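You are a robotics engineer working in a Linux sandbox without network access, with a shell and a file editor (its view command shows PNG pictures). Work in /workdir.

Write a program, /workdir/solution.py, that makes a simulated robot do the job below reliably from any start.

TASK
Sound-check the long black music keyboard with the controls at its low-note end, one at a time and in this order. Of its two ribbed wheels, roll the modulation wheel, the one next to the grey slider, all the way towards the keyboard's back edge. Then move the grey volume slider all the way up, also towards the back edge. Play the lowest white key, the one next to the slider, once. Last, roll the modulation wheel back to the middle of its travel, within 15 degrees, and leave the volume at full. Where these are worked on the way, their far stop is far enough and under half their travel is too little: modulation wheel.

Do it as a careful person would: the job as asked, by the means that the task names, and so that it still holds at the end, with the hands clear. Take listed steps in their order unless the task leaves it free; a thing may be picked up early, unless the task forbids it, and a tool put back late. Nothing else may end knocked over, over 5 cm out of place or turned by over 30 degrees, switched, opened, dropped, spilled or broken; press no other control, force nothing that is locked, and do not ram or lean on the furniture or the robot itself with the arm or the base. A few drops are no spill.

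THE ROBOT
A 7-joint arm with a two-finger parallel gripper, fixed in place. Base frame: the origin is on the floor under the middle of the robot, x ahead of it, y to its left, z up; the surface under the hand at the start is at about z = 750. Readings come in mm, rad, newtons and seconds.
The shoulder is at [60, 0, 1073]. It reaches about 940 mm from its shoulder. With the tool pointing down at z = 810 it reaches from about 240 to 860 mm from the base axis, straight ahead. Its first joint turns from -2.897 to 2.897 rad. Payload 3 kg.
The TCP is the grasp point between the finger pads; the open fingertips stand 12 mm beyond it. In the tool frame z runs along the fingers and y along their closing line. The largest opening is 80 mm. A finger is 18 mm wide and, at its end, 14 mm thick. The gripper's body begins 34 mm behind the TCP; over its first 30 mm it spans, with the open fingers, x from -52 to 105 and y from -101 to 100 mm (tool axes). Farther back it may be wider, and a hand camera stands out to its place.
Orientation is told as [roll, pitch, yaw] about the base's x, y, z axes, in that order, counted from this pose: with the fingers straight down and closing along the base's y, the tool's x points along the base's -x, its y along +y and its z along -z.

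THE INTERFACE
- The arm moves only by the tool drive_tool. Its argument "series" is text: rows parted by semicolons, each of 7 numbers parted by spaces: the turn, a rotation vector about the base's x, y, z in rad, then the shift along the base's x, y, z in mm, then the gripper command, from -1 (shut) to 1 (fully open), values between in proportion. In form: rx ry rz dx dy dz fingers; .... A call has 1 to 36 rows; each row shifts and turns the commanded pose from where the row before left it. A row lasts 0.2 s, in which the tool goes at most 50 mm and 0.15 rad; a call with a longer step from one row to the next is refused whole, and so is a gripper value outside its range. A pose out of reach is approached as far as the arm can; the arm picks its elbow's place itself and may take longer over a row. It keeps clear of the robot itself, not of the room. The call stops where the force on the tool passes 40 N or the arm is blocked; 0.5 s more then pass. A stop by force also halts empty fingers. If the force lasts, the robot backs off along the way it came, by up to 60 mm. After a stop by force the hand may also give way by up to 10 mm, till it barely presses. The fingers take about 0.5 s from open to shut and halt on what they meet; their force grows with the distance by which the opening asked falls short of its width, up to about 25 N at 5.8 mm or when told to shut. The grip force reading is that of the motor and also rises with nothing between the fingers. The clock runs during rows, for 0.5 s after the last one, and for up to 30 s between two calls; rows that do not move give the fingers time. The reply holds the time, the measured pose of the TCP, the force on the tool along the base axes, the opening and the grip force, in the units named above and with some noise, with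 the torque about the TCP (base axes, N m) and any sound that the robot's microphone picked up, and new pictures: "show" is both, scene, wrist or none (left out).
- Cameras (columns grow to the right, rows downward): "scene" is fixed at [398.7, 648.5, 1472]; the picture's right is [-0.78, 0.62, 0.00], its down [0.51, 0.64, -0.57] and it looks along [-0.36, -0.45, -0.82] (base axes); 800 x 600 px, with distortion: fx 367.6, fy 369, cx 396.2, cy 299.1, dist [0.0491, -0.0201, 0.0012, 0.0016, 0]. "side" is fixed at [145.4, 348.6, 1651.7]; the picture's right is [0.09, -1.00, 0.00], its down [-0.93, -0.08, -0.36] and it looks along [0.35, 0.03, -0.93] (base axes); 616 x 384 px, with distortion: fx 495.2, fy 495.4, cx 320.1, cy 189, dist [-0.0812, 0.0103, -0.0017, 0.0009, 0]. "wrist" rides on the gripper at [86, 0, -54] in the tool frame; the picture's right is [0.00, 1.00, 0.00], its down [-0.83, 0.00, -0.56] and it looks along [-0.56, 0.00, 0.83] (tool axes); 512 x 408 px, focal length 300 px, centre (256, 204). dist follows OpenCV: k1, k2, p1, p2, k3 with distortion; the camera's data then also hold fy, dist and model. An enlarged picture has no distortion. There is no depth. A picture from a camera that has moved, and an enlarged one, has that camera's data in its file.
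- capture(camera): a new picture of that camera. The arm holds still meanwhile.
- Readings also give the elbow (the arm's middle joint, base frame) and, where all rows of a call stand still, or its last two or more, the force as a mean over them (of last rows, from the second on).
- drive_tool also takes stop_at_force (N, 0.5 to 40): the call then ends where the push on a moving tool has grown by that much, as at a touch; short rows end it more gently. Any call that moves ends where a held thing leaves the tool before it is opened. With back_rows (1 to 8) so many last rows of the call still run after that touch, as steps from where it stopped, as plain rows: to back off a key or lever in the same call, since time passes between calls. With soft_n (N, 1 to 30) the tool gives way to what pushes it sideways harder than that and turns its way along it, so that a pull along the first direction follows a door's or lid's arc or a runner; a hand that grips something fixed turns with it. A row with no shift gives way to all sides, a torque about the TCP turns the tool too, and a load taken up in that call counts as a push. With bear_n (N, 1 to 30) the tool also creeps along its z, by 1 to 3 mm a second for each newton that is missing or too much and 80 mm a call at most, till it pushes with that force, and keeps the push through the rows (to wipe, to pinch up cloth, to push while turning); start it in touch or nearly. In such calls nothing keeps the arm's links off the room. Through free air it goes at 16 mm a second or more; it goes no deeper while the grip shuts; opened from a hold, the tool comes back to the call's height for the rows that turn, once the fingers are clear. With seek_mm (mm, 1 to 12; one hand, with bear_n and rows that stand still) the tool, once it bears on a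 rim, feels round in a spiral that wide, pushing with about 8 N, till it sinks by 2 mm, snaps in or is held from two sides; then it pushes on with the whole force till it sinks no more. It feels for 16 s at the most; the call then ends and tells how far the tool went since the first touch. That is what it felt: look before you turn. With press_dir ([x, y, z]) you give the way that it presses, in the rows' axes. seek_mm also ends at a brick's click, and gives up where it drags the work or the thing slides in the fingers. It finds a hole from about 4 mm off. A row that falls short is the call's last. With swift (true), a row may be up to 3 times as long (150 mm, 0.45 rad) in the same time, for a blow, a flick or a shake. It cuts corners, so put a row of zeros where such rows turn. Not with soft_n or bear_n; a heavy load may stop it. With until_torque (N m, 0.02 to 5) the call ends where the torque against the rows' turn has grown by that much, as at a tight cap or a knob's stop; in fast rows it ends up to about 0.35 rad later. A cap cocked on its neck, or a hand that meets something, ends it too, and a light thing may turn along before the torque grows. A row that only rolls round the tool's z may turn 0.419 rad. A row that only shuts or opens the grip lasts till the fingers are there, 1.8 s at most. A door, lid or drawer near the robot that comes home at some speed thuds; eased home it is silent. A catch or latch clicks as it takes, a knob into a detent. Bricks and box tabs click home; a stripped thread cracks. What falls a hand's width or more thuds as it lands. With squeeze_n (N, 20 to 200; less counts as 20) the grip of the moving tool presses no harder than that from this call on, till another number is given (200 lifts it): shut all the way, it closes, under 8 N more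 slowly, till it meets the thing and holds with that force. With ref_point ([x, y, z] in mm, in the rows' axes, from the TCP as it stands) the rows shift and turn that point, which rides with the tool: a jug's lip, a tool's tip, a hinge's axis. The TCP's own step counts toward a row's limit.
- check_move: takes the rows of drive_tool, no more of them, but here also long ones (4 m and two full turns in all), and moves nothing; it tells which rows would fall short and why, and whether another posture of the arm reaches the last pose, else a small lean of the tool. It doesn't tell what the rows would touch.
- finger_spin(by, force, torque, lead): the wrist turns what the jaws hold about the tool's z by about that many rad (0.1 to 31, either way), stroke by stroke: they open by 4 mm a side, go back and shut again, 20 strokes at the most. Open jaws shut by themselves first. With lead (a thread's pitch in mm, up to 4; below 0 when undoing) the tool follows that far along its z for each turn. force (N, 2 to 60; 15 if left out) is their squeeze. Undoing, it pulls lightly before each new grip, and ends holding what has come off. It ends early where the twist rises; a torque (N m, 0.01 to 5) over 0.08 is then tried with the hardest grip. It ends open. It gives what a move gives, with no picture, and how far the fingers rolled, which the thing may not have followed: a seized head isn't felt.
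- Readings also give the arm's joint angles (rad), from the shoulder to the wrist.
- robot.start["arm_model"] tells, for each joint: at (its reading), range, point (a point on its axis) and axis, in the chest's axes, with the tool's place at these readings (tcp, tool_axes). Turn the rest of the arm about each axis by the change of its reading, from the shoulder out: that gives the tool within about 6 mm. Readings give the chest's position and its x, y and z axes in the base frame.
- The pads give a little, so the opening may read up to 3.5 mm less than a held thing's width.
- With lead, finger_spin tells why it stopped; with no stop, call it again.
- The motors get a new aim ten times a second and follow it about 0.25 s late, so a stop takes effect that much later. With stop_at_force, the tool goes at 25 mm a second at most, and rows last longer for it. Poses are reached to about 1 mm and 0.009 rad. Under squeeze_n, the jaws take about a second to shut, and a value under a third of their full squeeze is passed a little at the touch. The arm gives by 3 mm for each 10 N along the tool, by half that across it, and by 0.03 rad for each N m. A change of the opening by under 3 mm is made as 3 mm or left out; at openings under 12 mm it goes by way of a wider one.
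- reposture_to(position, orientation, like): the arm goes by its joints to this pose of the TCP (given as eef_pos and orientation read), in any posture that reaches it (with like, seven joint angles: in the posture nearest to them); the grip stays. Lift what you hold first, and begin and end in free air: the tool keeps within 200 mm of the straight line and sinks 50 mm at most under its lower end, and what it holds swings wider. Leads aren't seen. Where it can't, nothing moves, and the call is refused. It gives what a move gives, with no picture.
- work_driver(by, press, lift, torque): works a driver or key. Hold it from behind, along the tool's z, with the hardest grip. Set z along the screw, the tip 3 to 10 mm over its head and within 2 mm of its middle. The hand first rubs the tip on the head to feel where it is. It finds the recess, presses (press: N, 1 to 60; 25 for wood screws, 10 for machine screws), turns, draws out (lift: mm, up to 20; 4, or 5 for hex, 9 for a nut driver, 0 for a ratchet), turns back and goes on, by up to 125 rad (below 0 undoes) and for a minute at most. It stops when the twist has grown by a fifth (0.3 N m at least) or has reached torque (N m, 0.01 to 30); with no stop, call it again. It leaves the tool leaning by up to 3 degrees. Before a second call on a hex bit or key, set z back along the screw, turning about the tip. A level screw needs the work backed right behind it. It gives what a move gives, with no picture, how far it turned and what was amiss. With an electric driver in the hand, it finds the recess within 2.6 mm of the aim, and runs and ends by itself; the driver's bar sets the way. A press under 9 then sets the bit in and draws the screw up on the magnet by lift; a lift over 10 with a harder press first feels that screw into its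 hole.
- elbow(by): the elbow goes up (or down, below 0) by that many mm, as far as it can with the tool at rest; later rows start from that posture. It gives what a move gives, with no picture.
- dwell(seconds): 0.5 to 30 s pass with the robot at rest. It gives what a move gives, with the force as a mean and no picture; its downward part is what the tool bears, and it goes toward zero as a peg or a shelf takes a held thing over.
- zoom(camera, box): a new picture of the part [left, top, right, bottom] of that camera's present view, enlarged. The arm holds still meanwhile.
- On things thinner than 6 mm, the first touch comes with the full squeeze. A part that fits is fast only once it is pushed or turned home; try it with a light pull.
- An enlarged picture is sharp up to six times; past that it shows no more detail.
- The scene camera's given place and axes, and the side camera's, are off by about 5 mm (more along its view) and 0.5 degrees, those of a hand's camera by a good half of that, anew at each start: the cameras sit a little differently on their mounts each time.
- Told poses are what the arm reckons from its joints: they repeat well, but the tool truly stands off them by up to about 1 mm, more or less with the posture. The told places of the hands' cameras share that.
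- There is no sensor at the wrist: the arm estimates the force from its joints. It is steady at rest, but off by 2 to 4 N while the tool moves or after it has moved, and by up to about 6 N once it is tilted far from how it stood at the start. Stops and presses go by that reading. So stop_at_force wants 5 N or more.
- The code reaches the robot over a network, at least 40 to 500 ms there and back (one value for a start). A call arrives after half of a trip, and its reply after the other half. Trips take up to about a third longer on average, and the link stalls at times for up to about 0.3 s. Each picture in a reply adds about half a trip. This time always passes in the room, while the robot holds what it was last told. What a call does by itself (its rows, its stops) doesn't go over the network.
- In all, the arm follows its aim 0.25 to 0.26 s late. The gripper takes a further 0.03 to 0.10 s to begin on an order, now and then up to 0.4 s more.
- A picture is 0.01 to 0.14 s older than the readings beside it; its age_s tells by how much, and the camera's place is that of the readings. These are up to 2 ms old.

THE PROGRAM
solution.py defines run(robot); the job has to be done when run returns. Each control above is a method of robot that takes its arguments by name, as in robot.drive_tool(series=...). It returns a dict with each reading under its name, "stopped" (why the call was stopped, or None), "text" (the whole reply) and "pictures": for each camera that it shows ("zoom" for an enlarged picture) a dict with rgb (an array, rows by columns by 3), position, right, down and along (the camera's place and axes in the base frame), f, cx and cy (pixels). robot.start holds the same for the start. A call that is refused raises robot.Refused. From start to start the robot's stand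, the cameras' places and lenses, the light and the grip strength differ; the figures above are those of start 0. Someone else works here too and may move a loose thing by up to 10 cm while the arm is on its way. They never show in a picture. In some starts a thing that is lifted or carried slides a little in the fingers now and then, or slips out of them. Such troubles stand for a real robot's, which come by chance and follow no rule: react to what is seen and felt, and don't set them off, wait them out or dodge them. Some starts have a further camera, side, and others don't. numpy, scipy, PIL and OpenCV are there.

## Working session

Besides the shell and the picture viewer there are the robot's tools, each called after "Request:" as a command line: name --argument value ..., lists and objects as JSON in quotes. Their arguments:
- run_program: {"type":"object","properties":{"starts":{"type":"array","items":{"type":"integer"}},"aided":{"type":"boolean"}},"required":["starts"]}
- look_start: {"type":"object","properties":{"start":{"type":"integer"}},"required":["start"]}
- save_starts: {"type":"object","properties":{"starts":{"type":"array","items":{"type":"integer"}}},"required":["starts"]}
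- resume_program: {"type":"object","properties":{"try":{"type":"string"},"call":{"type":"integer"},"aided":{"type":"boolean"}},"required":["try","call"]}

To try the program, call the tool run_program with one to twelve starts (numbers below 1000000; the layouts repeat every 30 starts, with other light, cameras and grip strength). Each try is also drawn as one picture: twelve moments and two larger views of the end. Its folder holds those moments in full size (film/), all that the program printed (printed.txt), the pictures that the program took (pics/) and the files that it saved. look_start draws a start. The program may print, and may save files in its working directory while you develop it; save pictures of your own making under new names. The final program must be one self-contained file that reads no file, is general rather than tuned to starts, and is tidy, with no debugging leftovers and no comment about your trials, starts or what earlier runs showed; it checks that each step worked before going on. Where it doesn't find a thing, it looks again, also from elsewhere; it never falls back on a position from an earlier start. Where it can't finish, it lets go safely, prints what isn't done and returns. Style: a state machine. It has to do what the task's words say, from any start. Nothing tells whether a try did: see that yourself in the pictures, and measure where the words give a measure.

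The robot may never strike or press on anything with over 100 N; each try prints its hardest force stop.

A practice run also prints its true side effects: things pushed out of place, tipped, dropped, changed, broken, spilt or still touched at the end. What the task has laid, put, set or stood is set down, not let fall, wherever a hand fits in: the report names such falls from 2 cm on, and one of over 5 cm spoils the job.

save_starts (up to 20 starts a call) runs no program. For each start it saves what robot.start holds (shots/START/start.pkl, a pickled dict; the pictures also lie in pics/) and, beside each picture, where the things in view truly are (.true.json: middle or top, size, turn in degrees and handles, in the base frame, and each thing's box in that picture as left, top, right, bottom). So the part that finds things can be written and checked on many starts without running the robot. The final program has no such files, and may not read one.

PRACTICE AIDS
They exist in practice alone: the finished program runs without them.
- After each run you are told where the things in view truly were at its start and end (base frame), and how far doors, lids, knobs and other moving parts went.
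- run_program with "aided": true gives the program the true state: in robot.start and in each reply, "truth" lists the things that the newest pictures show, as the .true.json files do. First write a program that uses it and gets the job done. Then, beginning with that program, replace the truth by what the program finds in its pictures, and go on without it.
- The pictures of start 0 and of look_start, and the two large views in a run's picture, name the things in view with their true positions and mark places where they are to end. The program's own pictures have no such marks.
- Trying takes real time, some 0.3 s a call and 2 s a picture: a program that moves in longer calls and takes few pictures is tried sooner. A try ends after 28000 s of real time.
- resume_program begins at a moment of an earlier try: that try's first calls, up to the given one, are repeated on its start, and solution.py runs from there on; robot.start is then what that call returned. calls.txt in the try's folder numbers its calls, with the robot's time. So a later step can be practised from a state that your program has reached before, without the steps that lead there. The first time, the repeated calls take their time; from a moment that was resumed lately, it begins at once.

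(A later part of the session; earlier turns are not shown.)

View /workdir/v/m0.png

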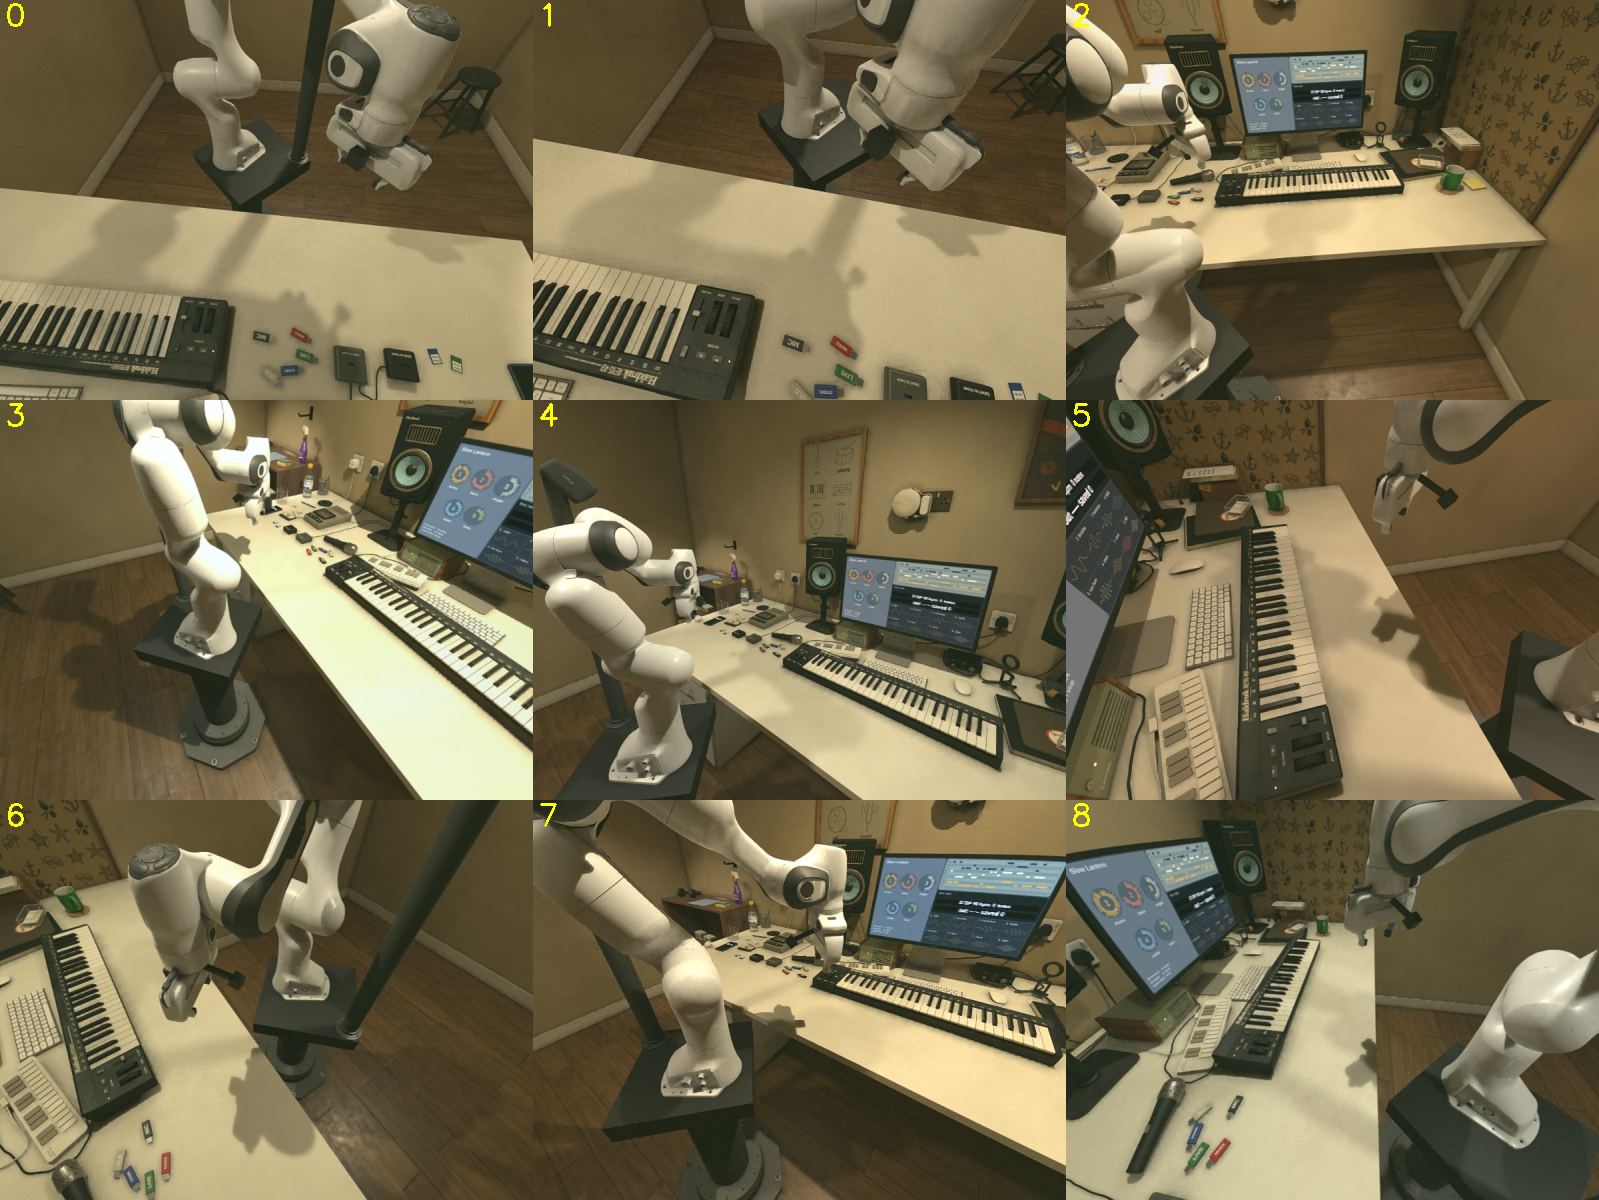

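View /workdir/v/m1.png

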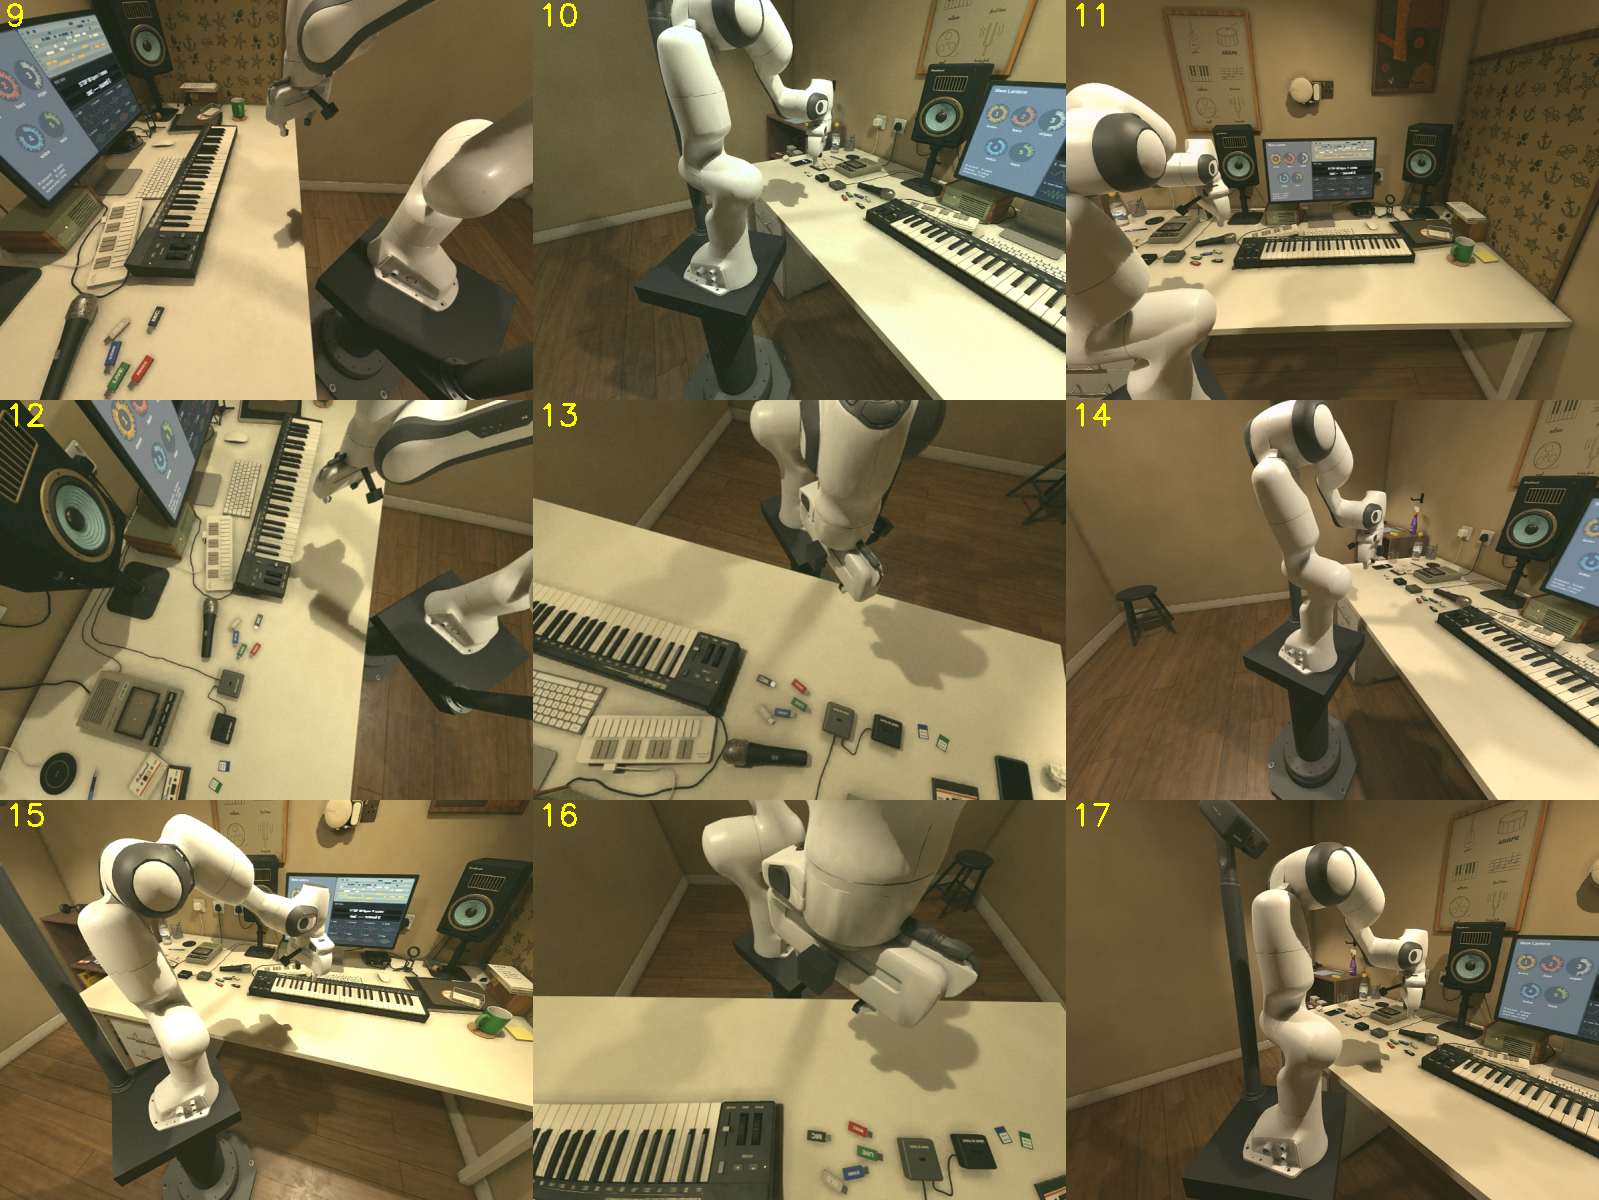

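```bash
cd /workdir; cat > summ.py <<'E'
import pickle,sys,json,numpy as np,cv2,os,glob
for s in range(20):
    d=pickle.load(open(f'shots/{s}/start.pkl','rb'))
    T={}
    for f in glob.glob(f'shots/{s}/pics/*.true.json'):
        for x in json.load(open(f))['things']: T[x['name']]=x
    m=T['modulation wheel'];v=T['volume slider']
    print(s,d['eef_pos'],list(d['pictures'])[2:],'piv',m['pivot'],m['axis'],m['now'],v['now'],'side',d['pictures'].get('side',{}).get('position'),d['pictures']['wrist']['f'])
ims=[cv2.resize(pickle.load(open(f'shots/{s}/start.pkl','rb'))['pictures']['side']['rgb'][:,:,::-1],(400,250),interpolation=cv2.INTER_AREA) for s in range(20)]
cv2.imwrite('v/m0.png',np.vstack([np.hstack(ims[i*4:i*4+4]) for i in range(5)]))
E
python3 summ.py
```

```text
0 [5.1, 498.6, 1066.2] ['side'] piv [460.0, 467.0, 790.0] [-0.72, 0.69, 0.0] -0.0 22.0 side [ 145.4  348.6 1651.7] 299.9
1 [135.1, 365.0, 988.0] ['side'] piv [531.0, 397.0, 790.0] [-0.72, 0.69, 0.0] -0.0 22.0 side [ 453.1  185.4 1602. ] 299.9
2 [353.6, 332.2, 1045.6] ['side'] piv [495.0, 432.0, 790.0] [-0.72, 0.69, 0.0] -0.0 22.0 side [ 394.9  164.7 1551.7] 299.9
3 [71.4, 458.4, 1001.8] ['side'] piv [460.0, 467.0, 790.0] [-0.72, 0.69, 0.0] -0.0 22.0 side [ 484.7  635.3 1576.2] 299.9
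4 [63.2, 397.3, 1049.8] ['side'] piv [531.0, 397.0, 790.0] [-0.72, 0.69, 0.0] -0.0 22.0 side [  96.7  262.2 1620.7] 299.9
5 [550.2, -12.2, 1022.8] ['side'] piv [496.0, 432.0, 790.0] [-0.72, 0.69, 0.0] -0.0 22.0 side [ 519.8  314.8 1628.6] 299.9
6 [247.0, 345.0, 1041.4] ['side'] piv [460.0, 467.0, 790.0] [-0.72, 0.69, 0.0] -0.0 22.0 side [ 432.9  186.2 1544.4] 299.9
7 [401.9, 110.9, 1023.2] ['side'] piv [531.0, 397.0, 790.0] [-0.72, 0.69, 0.0] -0.0 22.0 side [ 705.   233.3 1533.8] 299.9
8 [400.2, 91.4, 1093.0] ['side'] piv [496.0, 432.0, 790.0] [-0.72, 0.69, 0.0] -0.0 22.0 side [ 442.4  330.7 1630.9] 299.9
9 [415.3, 73.8, 1050.3] ['side'] piv [460.0, 467.0, 790.0] [-0.72, 0.69, 0.0] -0.0 22.0 side [ 368.1  287.8 1613. ] 299.9
10 [229.1, 443.3, 991.4] ['side'] piv [531.0, 397.0, 790.0] [-0.72, 0.69, 0.0] -0.0 22.0 side [ 288.3  301.6 1606.6] 299.9
11 [341.6, 344.8, 1069.7] ['side'] piv [496.0, 432.0, 790.0] [-0.72, 0.69, 0.0] -0.0 22.0 side [ 385.4  178.2 1554.3] 299.9
12 [513.1, 224.2, 992.6] ['side'] piv [460.0, 467.0, 790.0] [-0.72, 0.69, 0.0] -0.0 22.0 side [ 384.2  292.2 1585.2] 299.9
13 [214.2, 444.9, 1067.9] ['side'] piv [531.0, 397.0, 790.0] [-0.72, 0.69, 0.0] -0.0 22.0 side [ 267.7  309.5 1608.5] 299.9
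14 [98.9, 385.0, 998.1] ['side'] piv [496.0, 432.0, 790.0] [-0.72, 0.69, 0.0] -0.0 22.0 side [ 431.8  398.2 1623.7] 299.9
15 [530.2, 66.4, 1049.4] ['side'] piv [531.0, 397.0, 790.0] [-0.72, 0.69, 0.0] -0.0 22.0 side [ 334.   290.3 1565.6] 299.9
16 [256.4, 422.8, 1090.7] ['side'] piv [495.0, 432.0, 790.0] [-0.72, 0.69, 0.0] -0.0 22.0 side [ 524.1  574.1 1563.2] 299.9
17 [371.9, 369.5, 1013.5] ['side'] piv [531.0, 397.0, 790.0] [-0.72, 0.69, 0.0] -0.0 22.0 side [ 634.4  151.3 1523.3] 299.9
18 [370.7, 115.5, 1076.5] ['side'] piv [495.0, 432.0, 790.0] [-0.72, 0.69, 0.0] -0.0 22.0 side [ 484.5  355.2 1608.8] 299.9
19 [318.2, 374.6, 998.8] ['side'] piv [531.0, 397.0, 790.0] [-0.72, 0.69, 0.0] -0.0 22.0 side [ 436.2  212.6 1574.1] 299.9
```

View /workdir/v/m0.png

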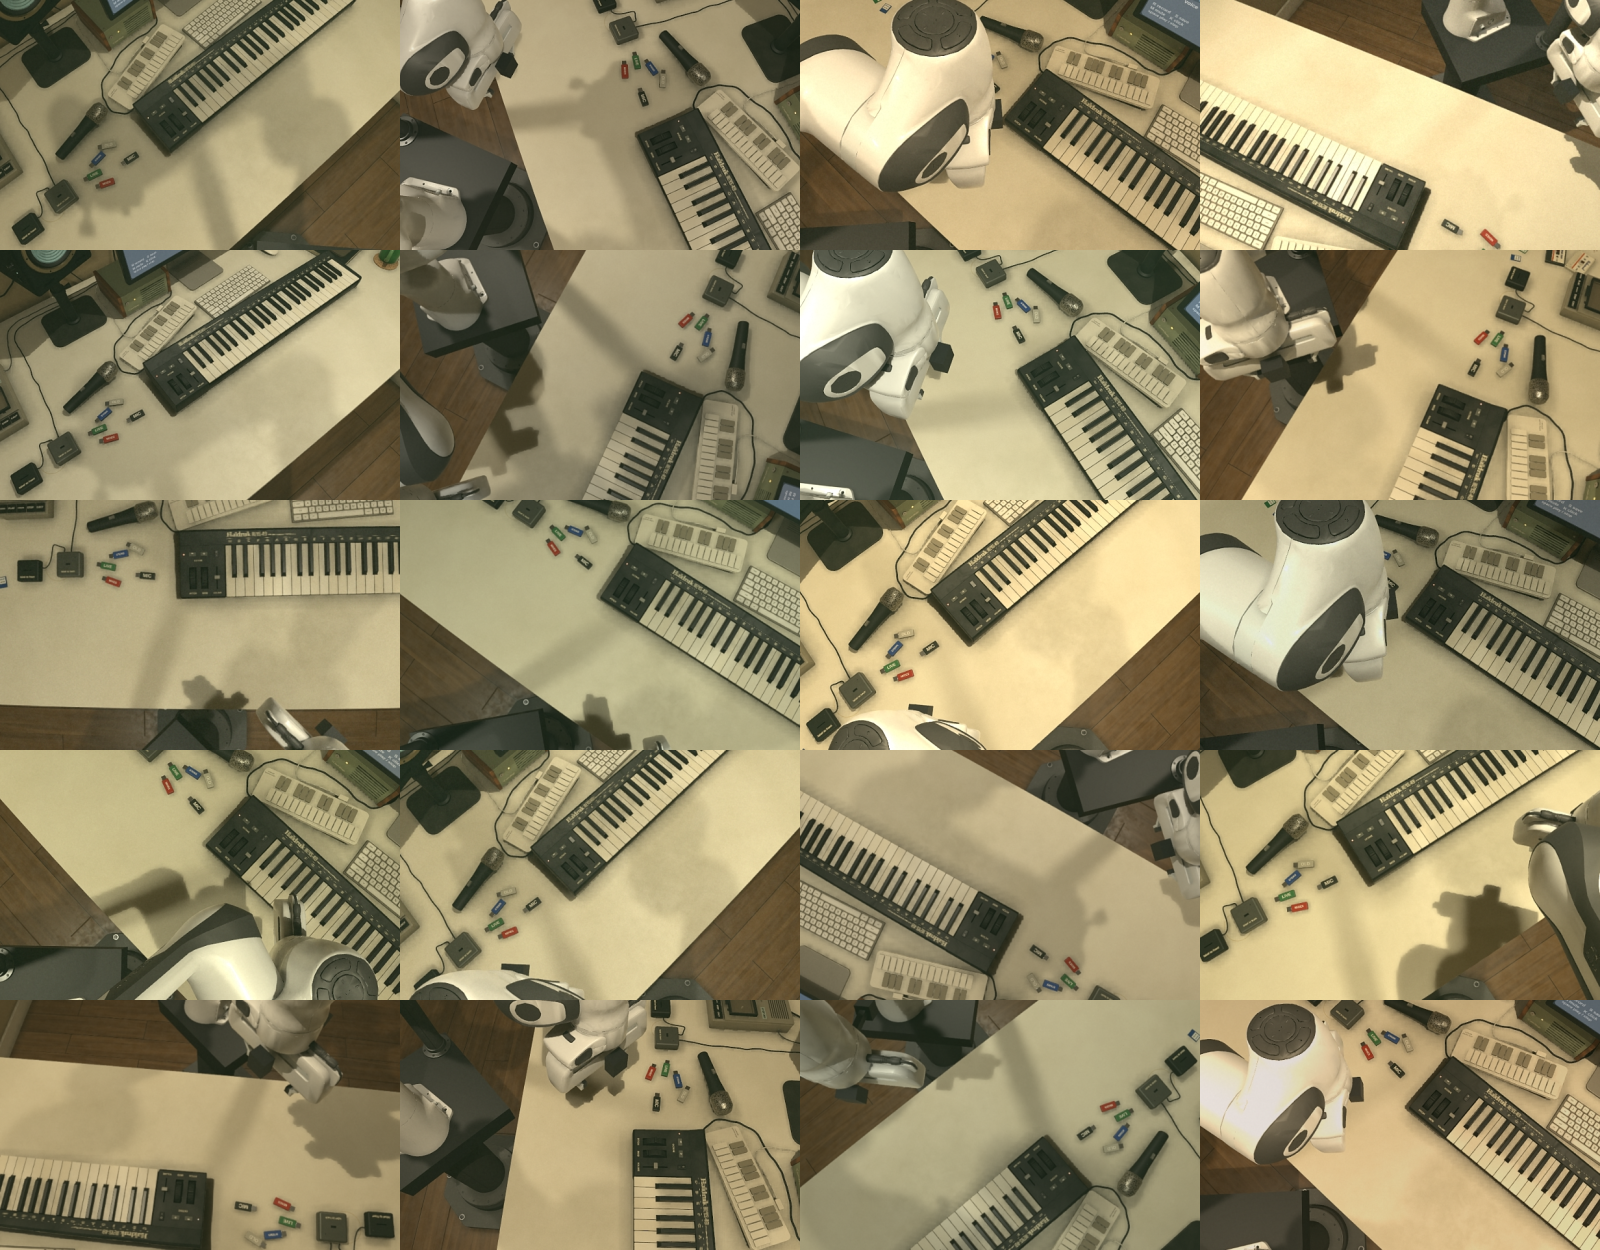

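```bash
cd /workdir; cat > base.py <<'E'
import numpy as np, cv2, pickle
from scipy.spatial.transform import Rotation as Rot
R0=np.diag([-1.,1.,-1.])
def toolR(r): return Rot.from_euler('xyz',r['orientation']).as_matrix()@R0
def Rz(a): return Rot.from_rotvec([0,0,a]).as_matrix()
class Arm:
    def __init__(s,robot):
        s.r=robot; s.last=robot.start; s.g=1.0; s.log=[]
    @property
    def p(s): return np.array(s.last['eef_pos'],float)
    @property
    def R(s): return toolR(s.last)
    def rows(s,rows,**k):
        txt='; '.join(' '.join('%.4f'%x for x in r) for r in rows)
        s.last=s.r.drive_tool(series=txt,**k); return s.last
    def go(s,p,R=None,g=None,step=40,rest=1,**k):
        if g is not None: s.g=g
        d=np.array(p,float)-s.p
        w=np.zeros(3) if R is None else Rot.from_matrix(R@s.R.T).as_rotvec()
        n=int(max(1,np.ceil(np.linalg.norm(d)/step),np.ceil(np.linalg.norm(w)/0.13)))
        return s.rows([[*(w/n),*(d/n),s.g]]*n+[[0]*6+[s.g]]*rest,**k)
    def keep(s,name,r):
        s.log.append((name,{k:v for k,v in r.items()}))
        pickle.dump(s.log,open('log.pkl','wb'))
def truth(r,name):
    for t in r['truth']:
        if t['name']==name: return t
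def brief(r): return ' '.join(f"{k}={r.get(k)}" for k in('t','eef_pos','orientation','force','ft_torque','grip_width','stopped'))
E
cat base.py > solution.py; cat >> solution.py <<'E'
def run(robot):
    a=Arm(robot)
    print(type(robot.start['truth']), str(robot.start['truth'])[:300])
    m=truth(robot.start,'modulation wheel')
    O=np.array(m['pivot']); u=-np.array(m['axis']); u/=np.linalg.norm(u); v=np.cross([0,0,1],u); z=np.array([0,0,1.])
    yaw=np.arctan2(v[1],v[0])
    P=lambda a_,b,c:O+a_*u+b*v+c*z
    r=a.go(P(30,0,220),Rz(yaw)@R0,show='both'); print(r['text']); a.keep('high',r)
    r=a.go(P(30,-20,120),Rz(yaw)@R0,show='wrist'); print(brief(r)); a.keep('mid',r)
    r=a.go(P(15,10,60),Rz(yaw)@R0,show='both'); print(brief(r)); a.keep('low',r)
    r=robot.zoom(camera='wrist',box=[156,80,356,240]); print(r['text']); a.keep('lowz',r)
    T=Rot.from_rotvec(-u*0.5).as_matrix()
    r=a.go(P(0,0,70),Rz(yaw)@R0,g=-1,rest=4,show='both'); print(brief(r)); a.keep('shut',r)
    r=a.go(P(0,0,70),Rz(yaw-np.pi/2)@R0,show='both'); print(r['text']); a.keep('side',r)
    r=robot.zoom(camera='wrist',box=[176,100,336,260]); a.keep('sidez',r)
    r=a.go(P(-20,0,45),Rz(yaw-np.pi/2)@R0,g=1,show='both'); a.keep('side2',r)
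    r=robot.zoom(camera='wrist',box=[176,150,336,310]); a.keep('sidez2',r)
    r=a.go(P(0,0,150),Rz(yaw)@R0); print(brief(r))
E
```

```text
(no output)
```

Request:
run_program --starts '[2]' --aided true

```text
start 2: the program ran to its end; ended at 18 s after 10 calls; force stops 0; side effects: none; picture: runs/002_start2/film.png
truly, at the start (base frame, mm): modulation wheel middle [495.0, 432.0, 790.0], turned to -0.0 degrees (shut 0.0, open 80.0); volume slider middle [518.0, 409.0, 813.0], slid to 22.0 (shut 0.0, open 44.0); first octave c key middle [548.0, 393.0, 799.0], turned to -0.0 degrees (shut 0.0, open 3.0); pitch wheel middle [474.0, 453.0, 790.0], turned to -0.0 degrees (shut -40.0, open 40.0); first octave d key middle [568.0, 376.0, 799.0], turned to -0.0 degrees (shut 0.0, open 3.0); octave down button middle [515.0, 496.0, 807.0], slid to -0.0 (shut 0.0, open 2.0); octave up button middle [537.0, 475.0, 807.0], slid to -0.0 (shut 0.0, open 2.0); midi keyboard power switch middle [560.0, 453.0, 808.0], turned to 10.0 degrees (shut -10.0, open 10.0); first octave c sharp key middle [579.0, 409.0, 804.0], turned to -0.0 degrees (shut 0.0, open 3.0); first octave e key middle [586.0, 357.0, 799.0], turned to -0.0 degrees (shut 0.0, open 3.0); first octave f key middle [599.0, 343.0, 799.0], turned to -0.0 degrees (shut 0.0, open 3.0); first octave d sharp key middle [600.0, 389.0, 804.0], turned to -0.0 degrees (shut 0.0, open 3.0); first octave g key middle [618.0, 326.0, 799.0], turned to -0.0 degrees (shut 0.0, open 3.0); microphone receiver middle [388.0, 558.0, 754.0], turned 40.0 degrees; first octave f sharp key middle [630.0, 360.0, 804.0], turned to -0.0 degrees (shut 0.0, open 3.0); first octave a key middle [637.0, 308.0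, 799.0], turned to -0.0 degrees (shut 0.0, open 3.0)
truly, at the end (base frame, mm): modulation wheel middle [495.0, 432.0, 790.0], turned to -0.0 degrees (shut 0.0, open 80.0); volume slider middle [518.0, 409.0, 813.0], slid to 22.0 (shut 0.0, open 44.0); first octave c key middle [548.0, 393.0, 799.0], turned to -0.0 degrees (shut 0.0, open 3.0); octave up button middle [537.0, 475.0, 807.0], slid to -0.0 (shut 0.0, open 2.0); octave down button middle [515.0, 496.0, 807.0], slid to -0.0 (shut 0.0, open 2.0); midi keyboard power switch middle [560.0, 453.0, 808.0], turned to 10.0 degrees (shut -10.0, open 10.0); pitch wheel middle [474.0, 453.0, 790.0], turned to -0.0 degrees (shut -40.0, open 40.0); first octave c sharp key middle [579.0, 409.0, 804.0], turned to -0.0 degrees (shut 0.0, open 3.0); first octave d key middle [568.0, 376.0, 799.0], turned to -0.0 degrees (shut 0.0, open 3.0); first octave d sharp key middle [600.0, 389.0, 804.0], turned to -0.0 degrees (shut 0.0, open 3.0); first octave e key middle [586.0, 357.0, 799.0], turned to -0.0 degrees (shut 0.0, open 3.0); first octave f key middle [599.0, 343.0, 799.0], turned to -0.0 degrees (shut 0.0, open 3.0); first octave f sharp key middle [630.0, 360.0, 804.0], turned to -0.0 degrees (shut 0.0, open 3.0); first octave g key middle [618.0, 326.0, 799.0], turned to -0.0 degrees (shut 0.0, open 3.0); first octave g sharp key middle [650.0, 341.0, 804.0], turned to -0.0 degrees (shut 0.0, open 3.0); first octave a key middle [637.0, 308.0, 799.0], turned to -0.0 degrees (shut 0.0, open 3.0)
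truly, parts that move: modulation wheel turns from 0 (shut) to 80 (open) degrees: -0 at the start, -0 to -0 on the way, -0 at the end; volume slider slides from 0 (shut) to 44 (open) mm: 22 at the start, 22 to 22 on the way, 22 at the end; first octave c key turns from 0 (shut) to 3 (open) degrees: -0 at the start, -0 to -0 on the way, -0 at the end; pitch wheel turns from -40 (shut) to 40 (open) degrees: -0 at the start, -0 to -0 on the way, -0 at the end; first octave d key turns from 0 (shut) to 3 (open) degrees: -0 at the start, -0 to -0 on the way, -0 at the end; octave down button slides from 0 (shut) to 2 (open) mm: -0 at the start, -0 to -0 on the way, -0 at the end; octave up button slides from 0 (shut) to 2 (open) mm: -0 at the start, -0 to -0 on the way, -0 at the end; midi keyboard power switch turns from -10 (shut) to 10 (open) degrees: 10 at the start, 10 to 10 on the way, 10 at the end
<class 'list'> [{'name': 'modulation wheel', 'centre': [495.0, 432.0, 790.0], 'handles': [[482.0, 419.0, 812.0]], 'moves': 'turns', 'axis': [-0.72, 0.69, 0.0], 'pivot': [495.0, 432.0, 790.0], 'now': -0.0, 'shut_open': [0.0, 80.0]}, {'name': 'volume slider', 'centre': [518.0, 409.0, 813.0], 'handles': [[518.0, 409.
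t: 2.3
eef_pos: [517.1, 411.1, 1009.5]
orientation: [0.003, 0.004, 0.806]
force: [0.2, -0.2, 1.2]
ft_torque: [-0.01, 0.02, 0.09]
grip_width: 79.9
finger_force: 0.1
joint angles: [0.845, 0.262, -0.122, 1.888, 0.04, 0.997, -0.101]
elbow: [173.9, 113.9, 1357.1]
joints allow a turn about the tool's z of: [2.269, -3.665]
chest position: [0.0, 0.0, 1072.9]
chest axes: [[1.0, 0.0, 0.0], [0.0, 1.0, 0.0], [0.0, 0.0, 1.0]]
t=4.0 eef_pos=[502.0, 396.8, 910.1] orientation=[0.002, -0.005, 0.807] force=[0.2, 0.9, 0.1] ft_torque=[-0.02, 0.0, 0.14] grip_width=79.9 stopped=None
t=5.5 eef_pos=[512.9, 428.7, 849.7] orientation=[-0.005, 0.0, 0.805] force=[1.1, -0.3, 0.8] ft_torque=[0.0, 0.12, 0.26] grip_width=79.9 stopped=None
2.55 times; it has an f, cx and cy of its own
t=7.8 eef_pos=[495.5, 431.8, 860.3] orientation=[-0.003, -0.003, 0.805] force=[0.5, 0.2, -0.3] ft_torque=[-0.04, 0.04, 0.19] grip_width=0.0 stopped=None
t: 11.6
eef_pos: [495.6, 431.9, 860.2]
orientation: [0.007, 0.005, -0.765]
force: [-0.2, 1.0, 0.2]
ft_torque: [-0.18, -0.04, 0.14]
grip_width: 0.0
finger_force: 17.9
joint angles: [1.152, 0.518, -0.384, 1.976, 0.302, 0.695, 1.346]
elbow: [178.9, 191.0, 1310.1]
joints allow a turn about the tool's z of: [1.047, -5.76]
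chest position: [0.0, 0.0, 1072.9]
chest axes: [[1.0, 0.0, 0.0], [0.0, 1.0, 0.0], [0.0, 0.0, 1.0]]
t=17.4 eef_pos=[494.8, 431.8, 940.4] orientation=[0.0, -0.005, 0.81] force=[1.2, -0.2, -0.1] ft_torque=[0.08, 0.2, 0.04] grip_width=79.9 stopped=None
```

```bash
cd /workdir; ls runs/002_start2 runs/002_start2/pics; cat runs/002_start2/calls.txt | cut -c1-200; python3 -c "
import pickle,cv2,numpy as np
L=pickle.load(open('runs/002_start2/log.pkl','rb'))
ims=[]
for n,r in L:
    for c,p in r['pictures'].items():
        print(n,c,p['rgb'].shape,p['f'],p['cx'],p['cy'])
        if c!='scene': ims.append(cv2.resize(p['rgb'][:,:,::-1],(512,408)))
cv2.imwrite('v/a.png',np.vstack([np.hstack(ims[i*3:i*3+3]) for i in range(3)]))
"
```

```text
runs/002_start2:
calls.txt
film
film.png
log.pkl
pics
printed.txt
solution.py

runs/002_start2/pics:
000_scene.json
000_scene.png
000_side.json
000_side.png
000_wrist.json
000_wrist.png
001_scene.json
001_scene.png
001_wrist.json
001_wrist.png
002_wrist.json
002_wrist.png
003_scene.json
003_scene.png
003_wrist.json
003_wrist.png
004_zoom.json
004_zoom.png
005_scene.json
005_scene.png
005_wrist.json
005_wrist.png
006_scene.json
006_scene.png
006_wrist.json
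006_wrist.png
007_zoom.json
007_zoom.png
008_scene.json
008_scene.png
008_wrist.json
008_wrist.png
009_zoom.json
009_zoom.png
1 2.3 s drive_tool
2 4.0 s drive_tool
3 5.5 s drive_tool
4 5.9 s zoom
5 7.8 s drive_tool
6 11.6 s drive_tool
7 12.0 s zoom
8 13.3 s drive_tool
9 13.8 s zoom
10 17.4 s drive_tool
high scene (600, 800, 3) 388.2 396.2 299.1
high wrist (408, 512, 3) 299.9 256.0 204.0
mid wrist (408, 512, 3) 299.9 256.0 204.0
low scene (600, 800, 3) 388.2 396.2 299.1
low wrist (408, 512, 3) 299.9 256.0 204.0
lowz zoom (408, 512, 3) 764.8 256.0 316.2
shut scene (600, 800, 3) 388.2 396.2 299.1
shut wrist (408, 512, 3) 299.9 256.0 204.0
side scene (600, 800, 3) 388.2 396.2 299.1
side wrist (408, 512, 3) 299.9 256.0 204.0
sidez zoom (408, 512, 3) 764.8 256.0 265.2
side2 scene (600, 800, 3) 388.2 396.2 299.1
side2 wrist (408, 512, 3) 299.9 256.0 204.0
sidez2 zoom (408, 512, 3) 764.8 256.0 137.7
```

View /workdir/v/a.png

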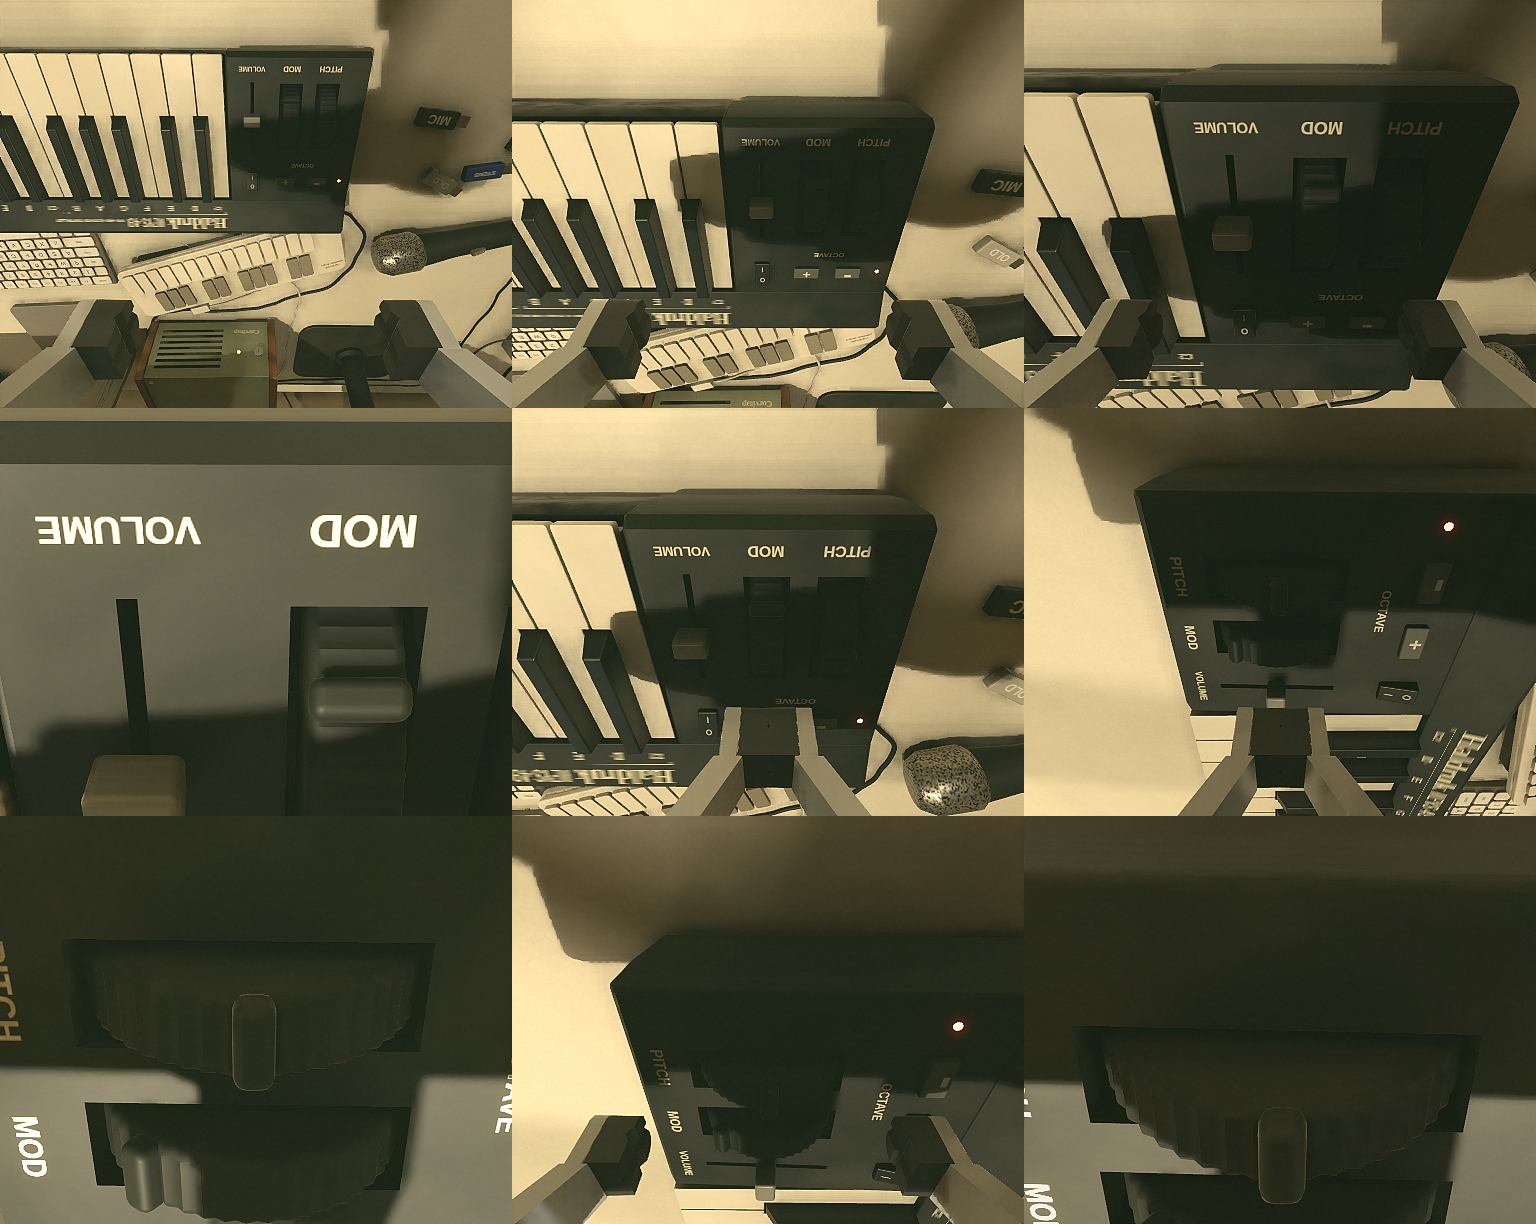

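```bash
cd /workdir; cat >> base.py <<'E'
CAM=np.array([86.,0,-54]); LOOK=np.array([-0.5611,0,0.8277])
class KB:
    def __init__(s,r):
        m=truth(r,'modulation wheel')
        s.O=np.array(m['pivot']); s.yaw=np.radians(46.0)
        s.v=np.array([np.cos(s.yaw),np.sin(s.yaw),0]); s.z=np.array([0,0,1.]); s.u=np.cross(s.v,s.z)
        s.M=np.c_[s.u,s.v,s.z]
    def P(s,*q): return s.O+s.M@np.array(q,float)
    def R(s,turn=0,lean=0,side=0):
        "lean>0: hand leans to the back"
        return Rot.from_rotvec(-s.u*np.radians(lean)).as_matrix()@Rot.from_rotvec(s.v*np.radians(side)).as_matrix()@Rz(s.yaw+np.radians(turn))@R0
    def aim(s,q,d,R): return s.P(*q)-R@(CAM+d*LOOK)
def zoom_at(robot,pic,P,half):
    d=P-pic['position']; x=pic['cx']+pic['f']*(d@pic['right'])/(d@pic['along']); y=pic['cy']+pic['f']*(d@pic['down'])/(d@pic['along'])
    h=half*pic['f']/(d@pic['along'])
    return robot.zoom(camera='wrist',box=[int(x-h),int(y-h*0.8),int(x+h),int(y+h*0.8)])
E
cat base.py > solution.py; cat >> solution.py <<'E'
def run(robot):
    a=Arm(robot); k=KB(robot.start)
    r=a.go(k.P(30,0,220),k.R())
    for i,(turn,lean,side,d) in enumerate([(0,0,0,220),(0,25,0,200),(0,-20,0,220),(45,0,0,220),(80,0,0,220),(-45,0,0,220),(-90,0,0,220),(-90,0,25,200),(-90,0,-25,200),(0,0,25,220),(0,0,-25,220),(0,20,0,140)]):
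        R=k.R(turn,lean,side)
        r=a.go(k.aim((35,5,20),d,R),R,rest=2,show='wrist'); a.keep(f'v{i}',r)
        a.keep(f'z{i}',zoom_at(robot,r['pictures']['wrist'],k.P(0,0,22),42))
    r=a.go(k.P(30,0,220),k.R(),show='scene')
E
```

```text
(no output)
```

Request:
run_program --starts '[0]' --aided true

```text
start 0: the program ran to its end; ended at 39 s after 26 calls; force stops 0; side effects: none; picture: runs/003_start0/film.png
truly, at the start (base frame, mm): modulation wheel middle [460.0, 467.0, 790.0], turned to -0.0 degrees (shut 0.0, open 80.0); volume slider middle [482.0, 444.0, 813.0], slid to 22.0 (shut 0.0, open 44.0); first octave c key middle [513.0, 428.0, 799.0], turned to -0.0 degrees (shut 0.0, open 3.0); usb stick middle [275.0, 651.0, 754.0], turned 25.0 degrees
truly, at the end (base frame, mm): modulation wheel middle [460.0, 467.0, 790.0], turned to -0.0 degrees (shut 0.0, open 80.0); volume slider middle [482.0, 444.0, 813.0], slid to 22.0 (shut 0.0, open 44.0); first octave c key middle [513.0, 428.0, 799.0], turned to -0.0 degrees (shut 0.0, open 3.0); midi keyboard power switch middle [525.0, 488.0, 808.0], turned to 10.0 degrees (shut -10.0, open 10.0); octave up button middle [502.0, 511.0, 807.0], slid to -0.0 (shut 0.0, open 2.0); first octave c sharp key middle [544.0, 444.0, 804.0], turned to -0.0 degrees (shut 0.0, open 3.0); first octave d key middle [532.0, 411.0, 799.0], turned to -0.0 degrees (shut 0.0, open 3.0); octave down button middle [480.0, 531.0, 807.0], slid to -0.0 (shut 0.0, open 2.0); first octave d sharp key middle [564.0, 424.0, 804.0], turned to -0.0 degrees (shut 0.0, open 3.0); pitch wheel middle [438.0, 488.0, 790.0], turned to -0.0 degrees (shut -40.0, open 40.0); first octave e key middle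 [550.0, 392.0, 799.0], turned to -0.0 degrees (shut 0.0, open 3.0); first octave f key middle [563.0, 378.0, 799.0], turned to -0.0 degrees (shut 0.0, open 3.0); first octave f sharp key middle [595.0, 395.0, 804.0], turned to -0.0 degrees (shut 0.0, open 3.0); first octave g key middle [583.0, 361.0, 799.0], turned to -0.0 degrees (shut 0.0, open 3.0); first octave g sharp key middle [615.0, 376.0, 804.0], turned to -0.0 degrees (shut 0.0, open 3.0); first octave a key middle [601.0, 343.0, 799.0], turned to -0.0 degrees (shut 0.0, open 3.0)
truly, parts that move: modulation wheel turns from 0 (shut) to 80 (open) degrees: -0 at the start, -0 to -0 on the way, -0 at the end; volume slider slides from 0 (shut) to 44 (open) mm: 22 at the start, 22 to 22 on the way, 22 at the end; first octave c key turns from 0 (shut) to 3 (open) degrees: -0 at the start, -0 to -0 on the way, -0 at the end; midi keyboard power switch turns from -10 (shut) to 10 (open) degrees: 10 at the start, 10 to 10 on the way, 10 at the end; octave up button slides from 0 (shut) to 2 (open) mm: -0 at the start, -0 to -0 on the way, -0 at the end; first octave c sharp key turns from 0 (shut) to 3 (open) degrees: -0 at the start, -0 to -0 on the way, -0 at the end; first octave d key turns from 0 (shut) to 3 (open) degrees: -0 at the start, -0 to -0 on the way, -0 at the end; octave down button slides from 0 (shut) to 2 (open) mm: -0 at the start, -0 to -0 on the way, -0 at the end
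```

```bash
cd /workdir; cat > mont.py <<'E'
import pickle,cv2,numpy as np,sys,re
L=pickle.load(open(sys.argv[1]+'/log.pkl','rb')); pat=sys.argv[2]; W=int(sys.argv[3]); nc=int(sys.argv[4]); norm=len(sys.argv)>5
ims=[]
for n,r in L:
    if not re.match(pat,n): continue
    for c,p in r['pictures'].items():
        if c=='scene': continue
        im=p['rgb'][:,:,::-1].copy()
        if norm:
            g=np.log(im.astype(np.float32).mean(2)+5); lo,hi=np.percentile(g,[0.5,90]); im=cv2.cvtColor(np.clip((g-lo)/(hi-lo)*255,0,255).astype(np.uint8),cv2.COLOR_GRAY2BGR)
        im=cv2.resize(im,(W,int(W*0.8)),interpolation=cv2.INTER_AREA); cv2.putText(im,n,(4,16),0,.5,(0,255,255),1); ims.append(im)
while len(ims)%nc: ims.append(ims[0]*0)
cv2.imwrite('v/a.png',np.vstack([np.hstack(ims[i:i+nc]) for i in range(0,len(ims),nc)]))
E
python3 mont.py runs/003_start0 v 400 4; cp v/a.png v/b.png; python3 mont.py runs/003_start0 z 400 4 n
```

```text
(no output)
```

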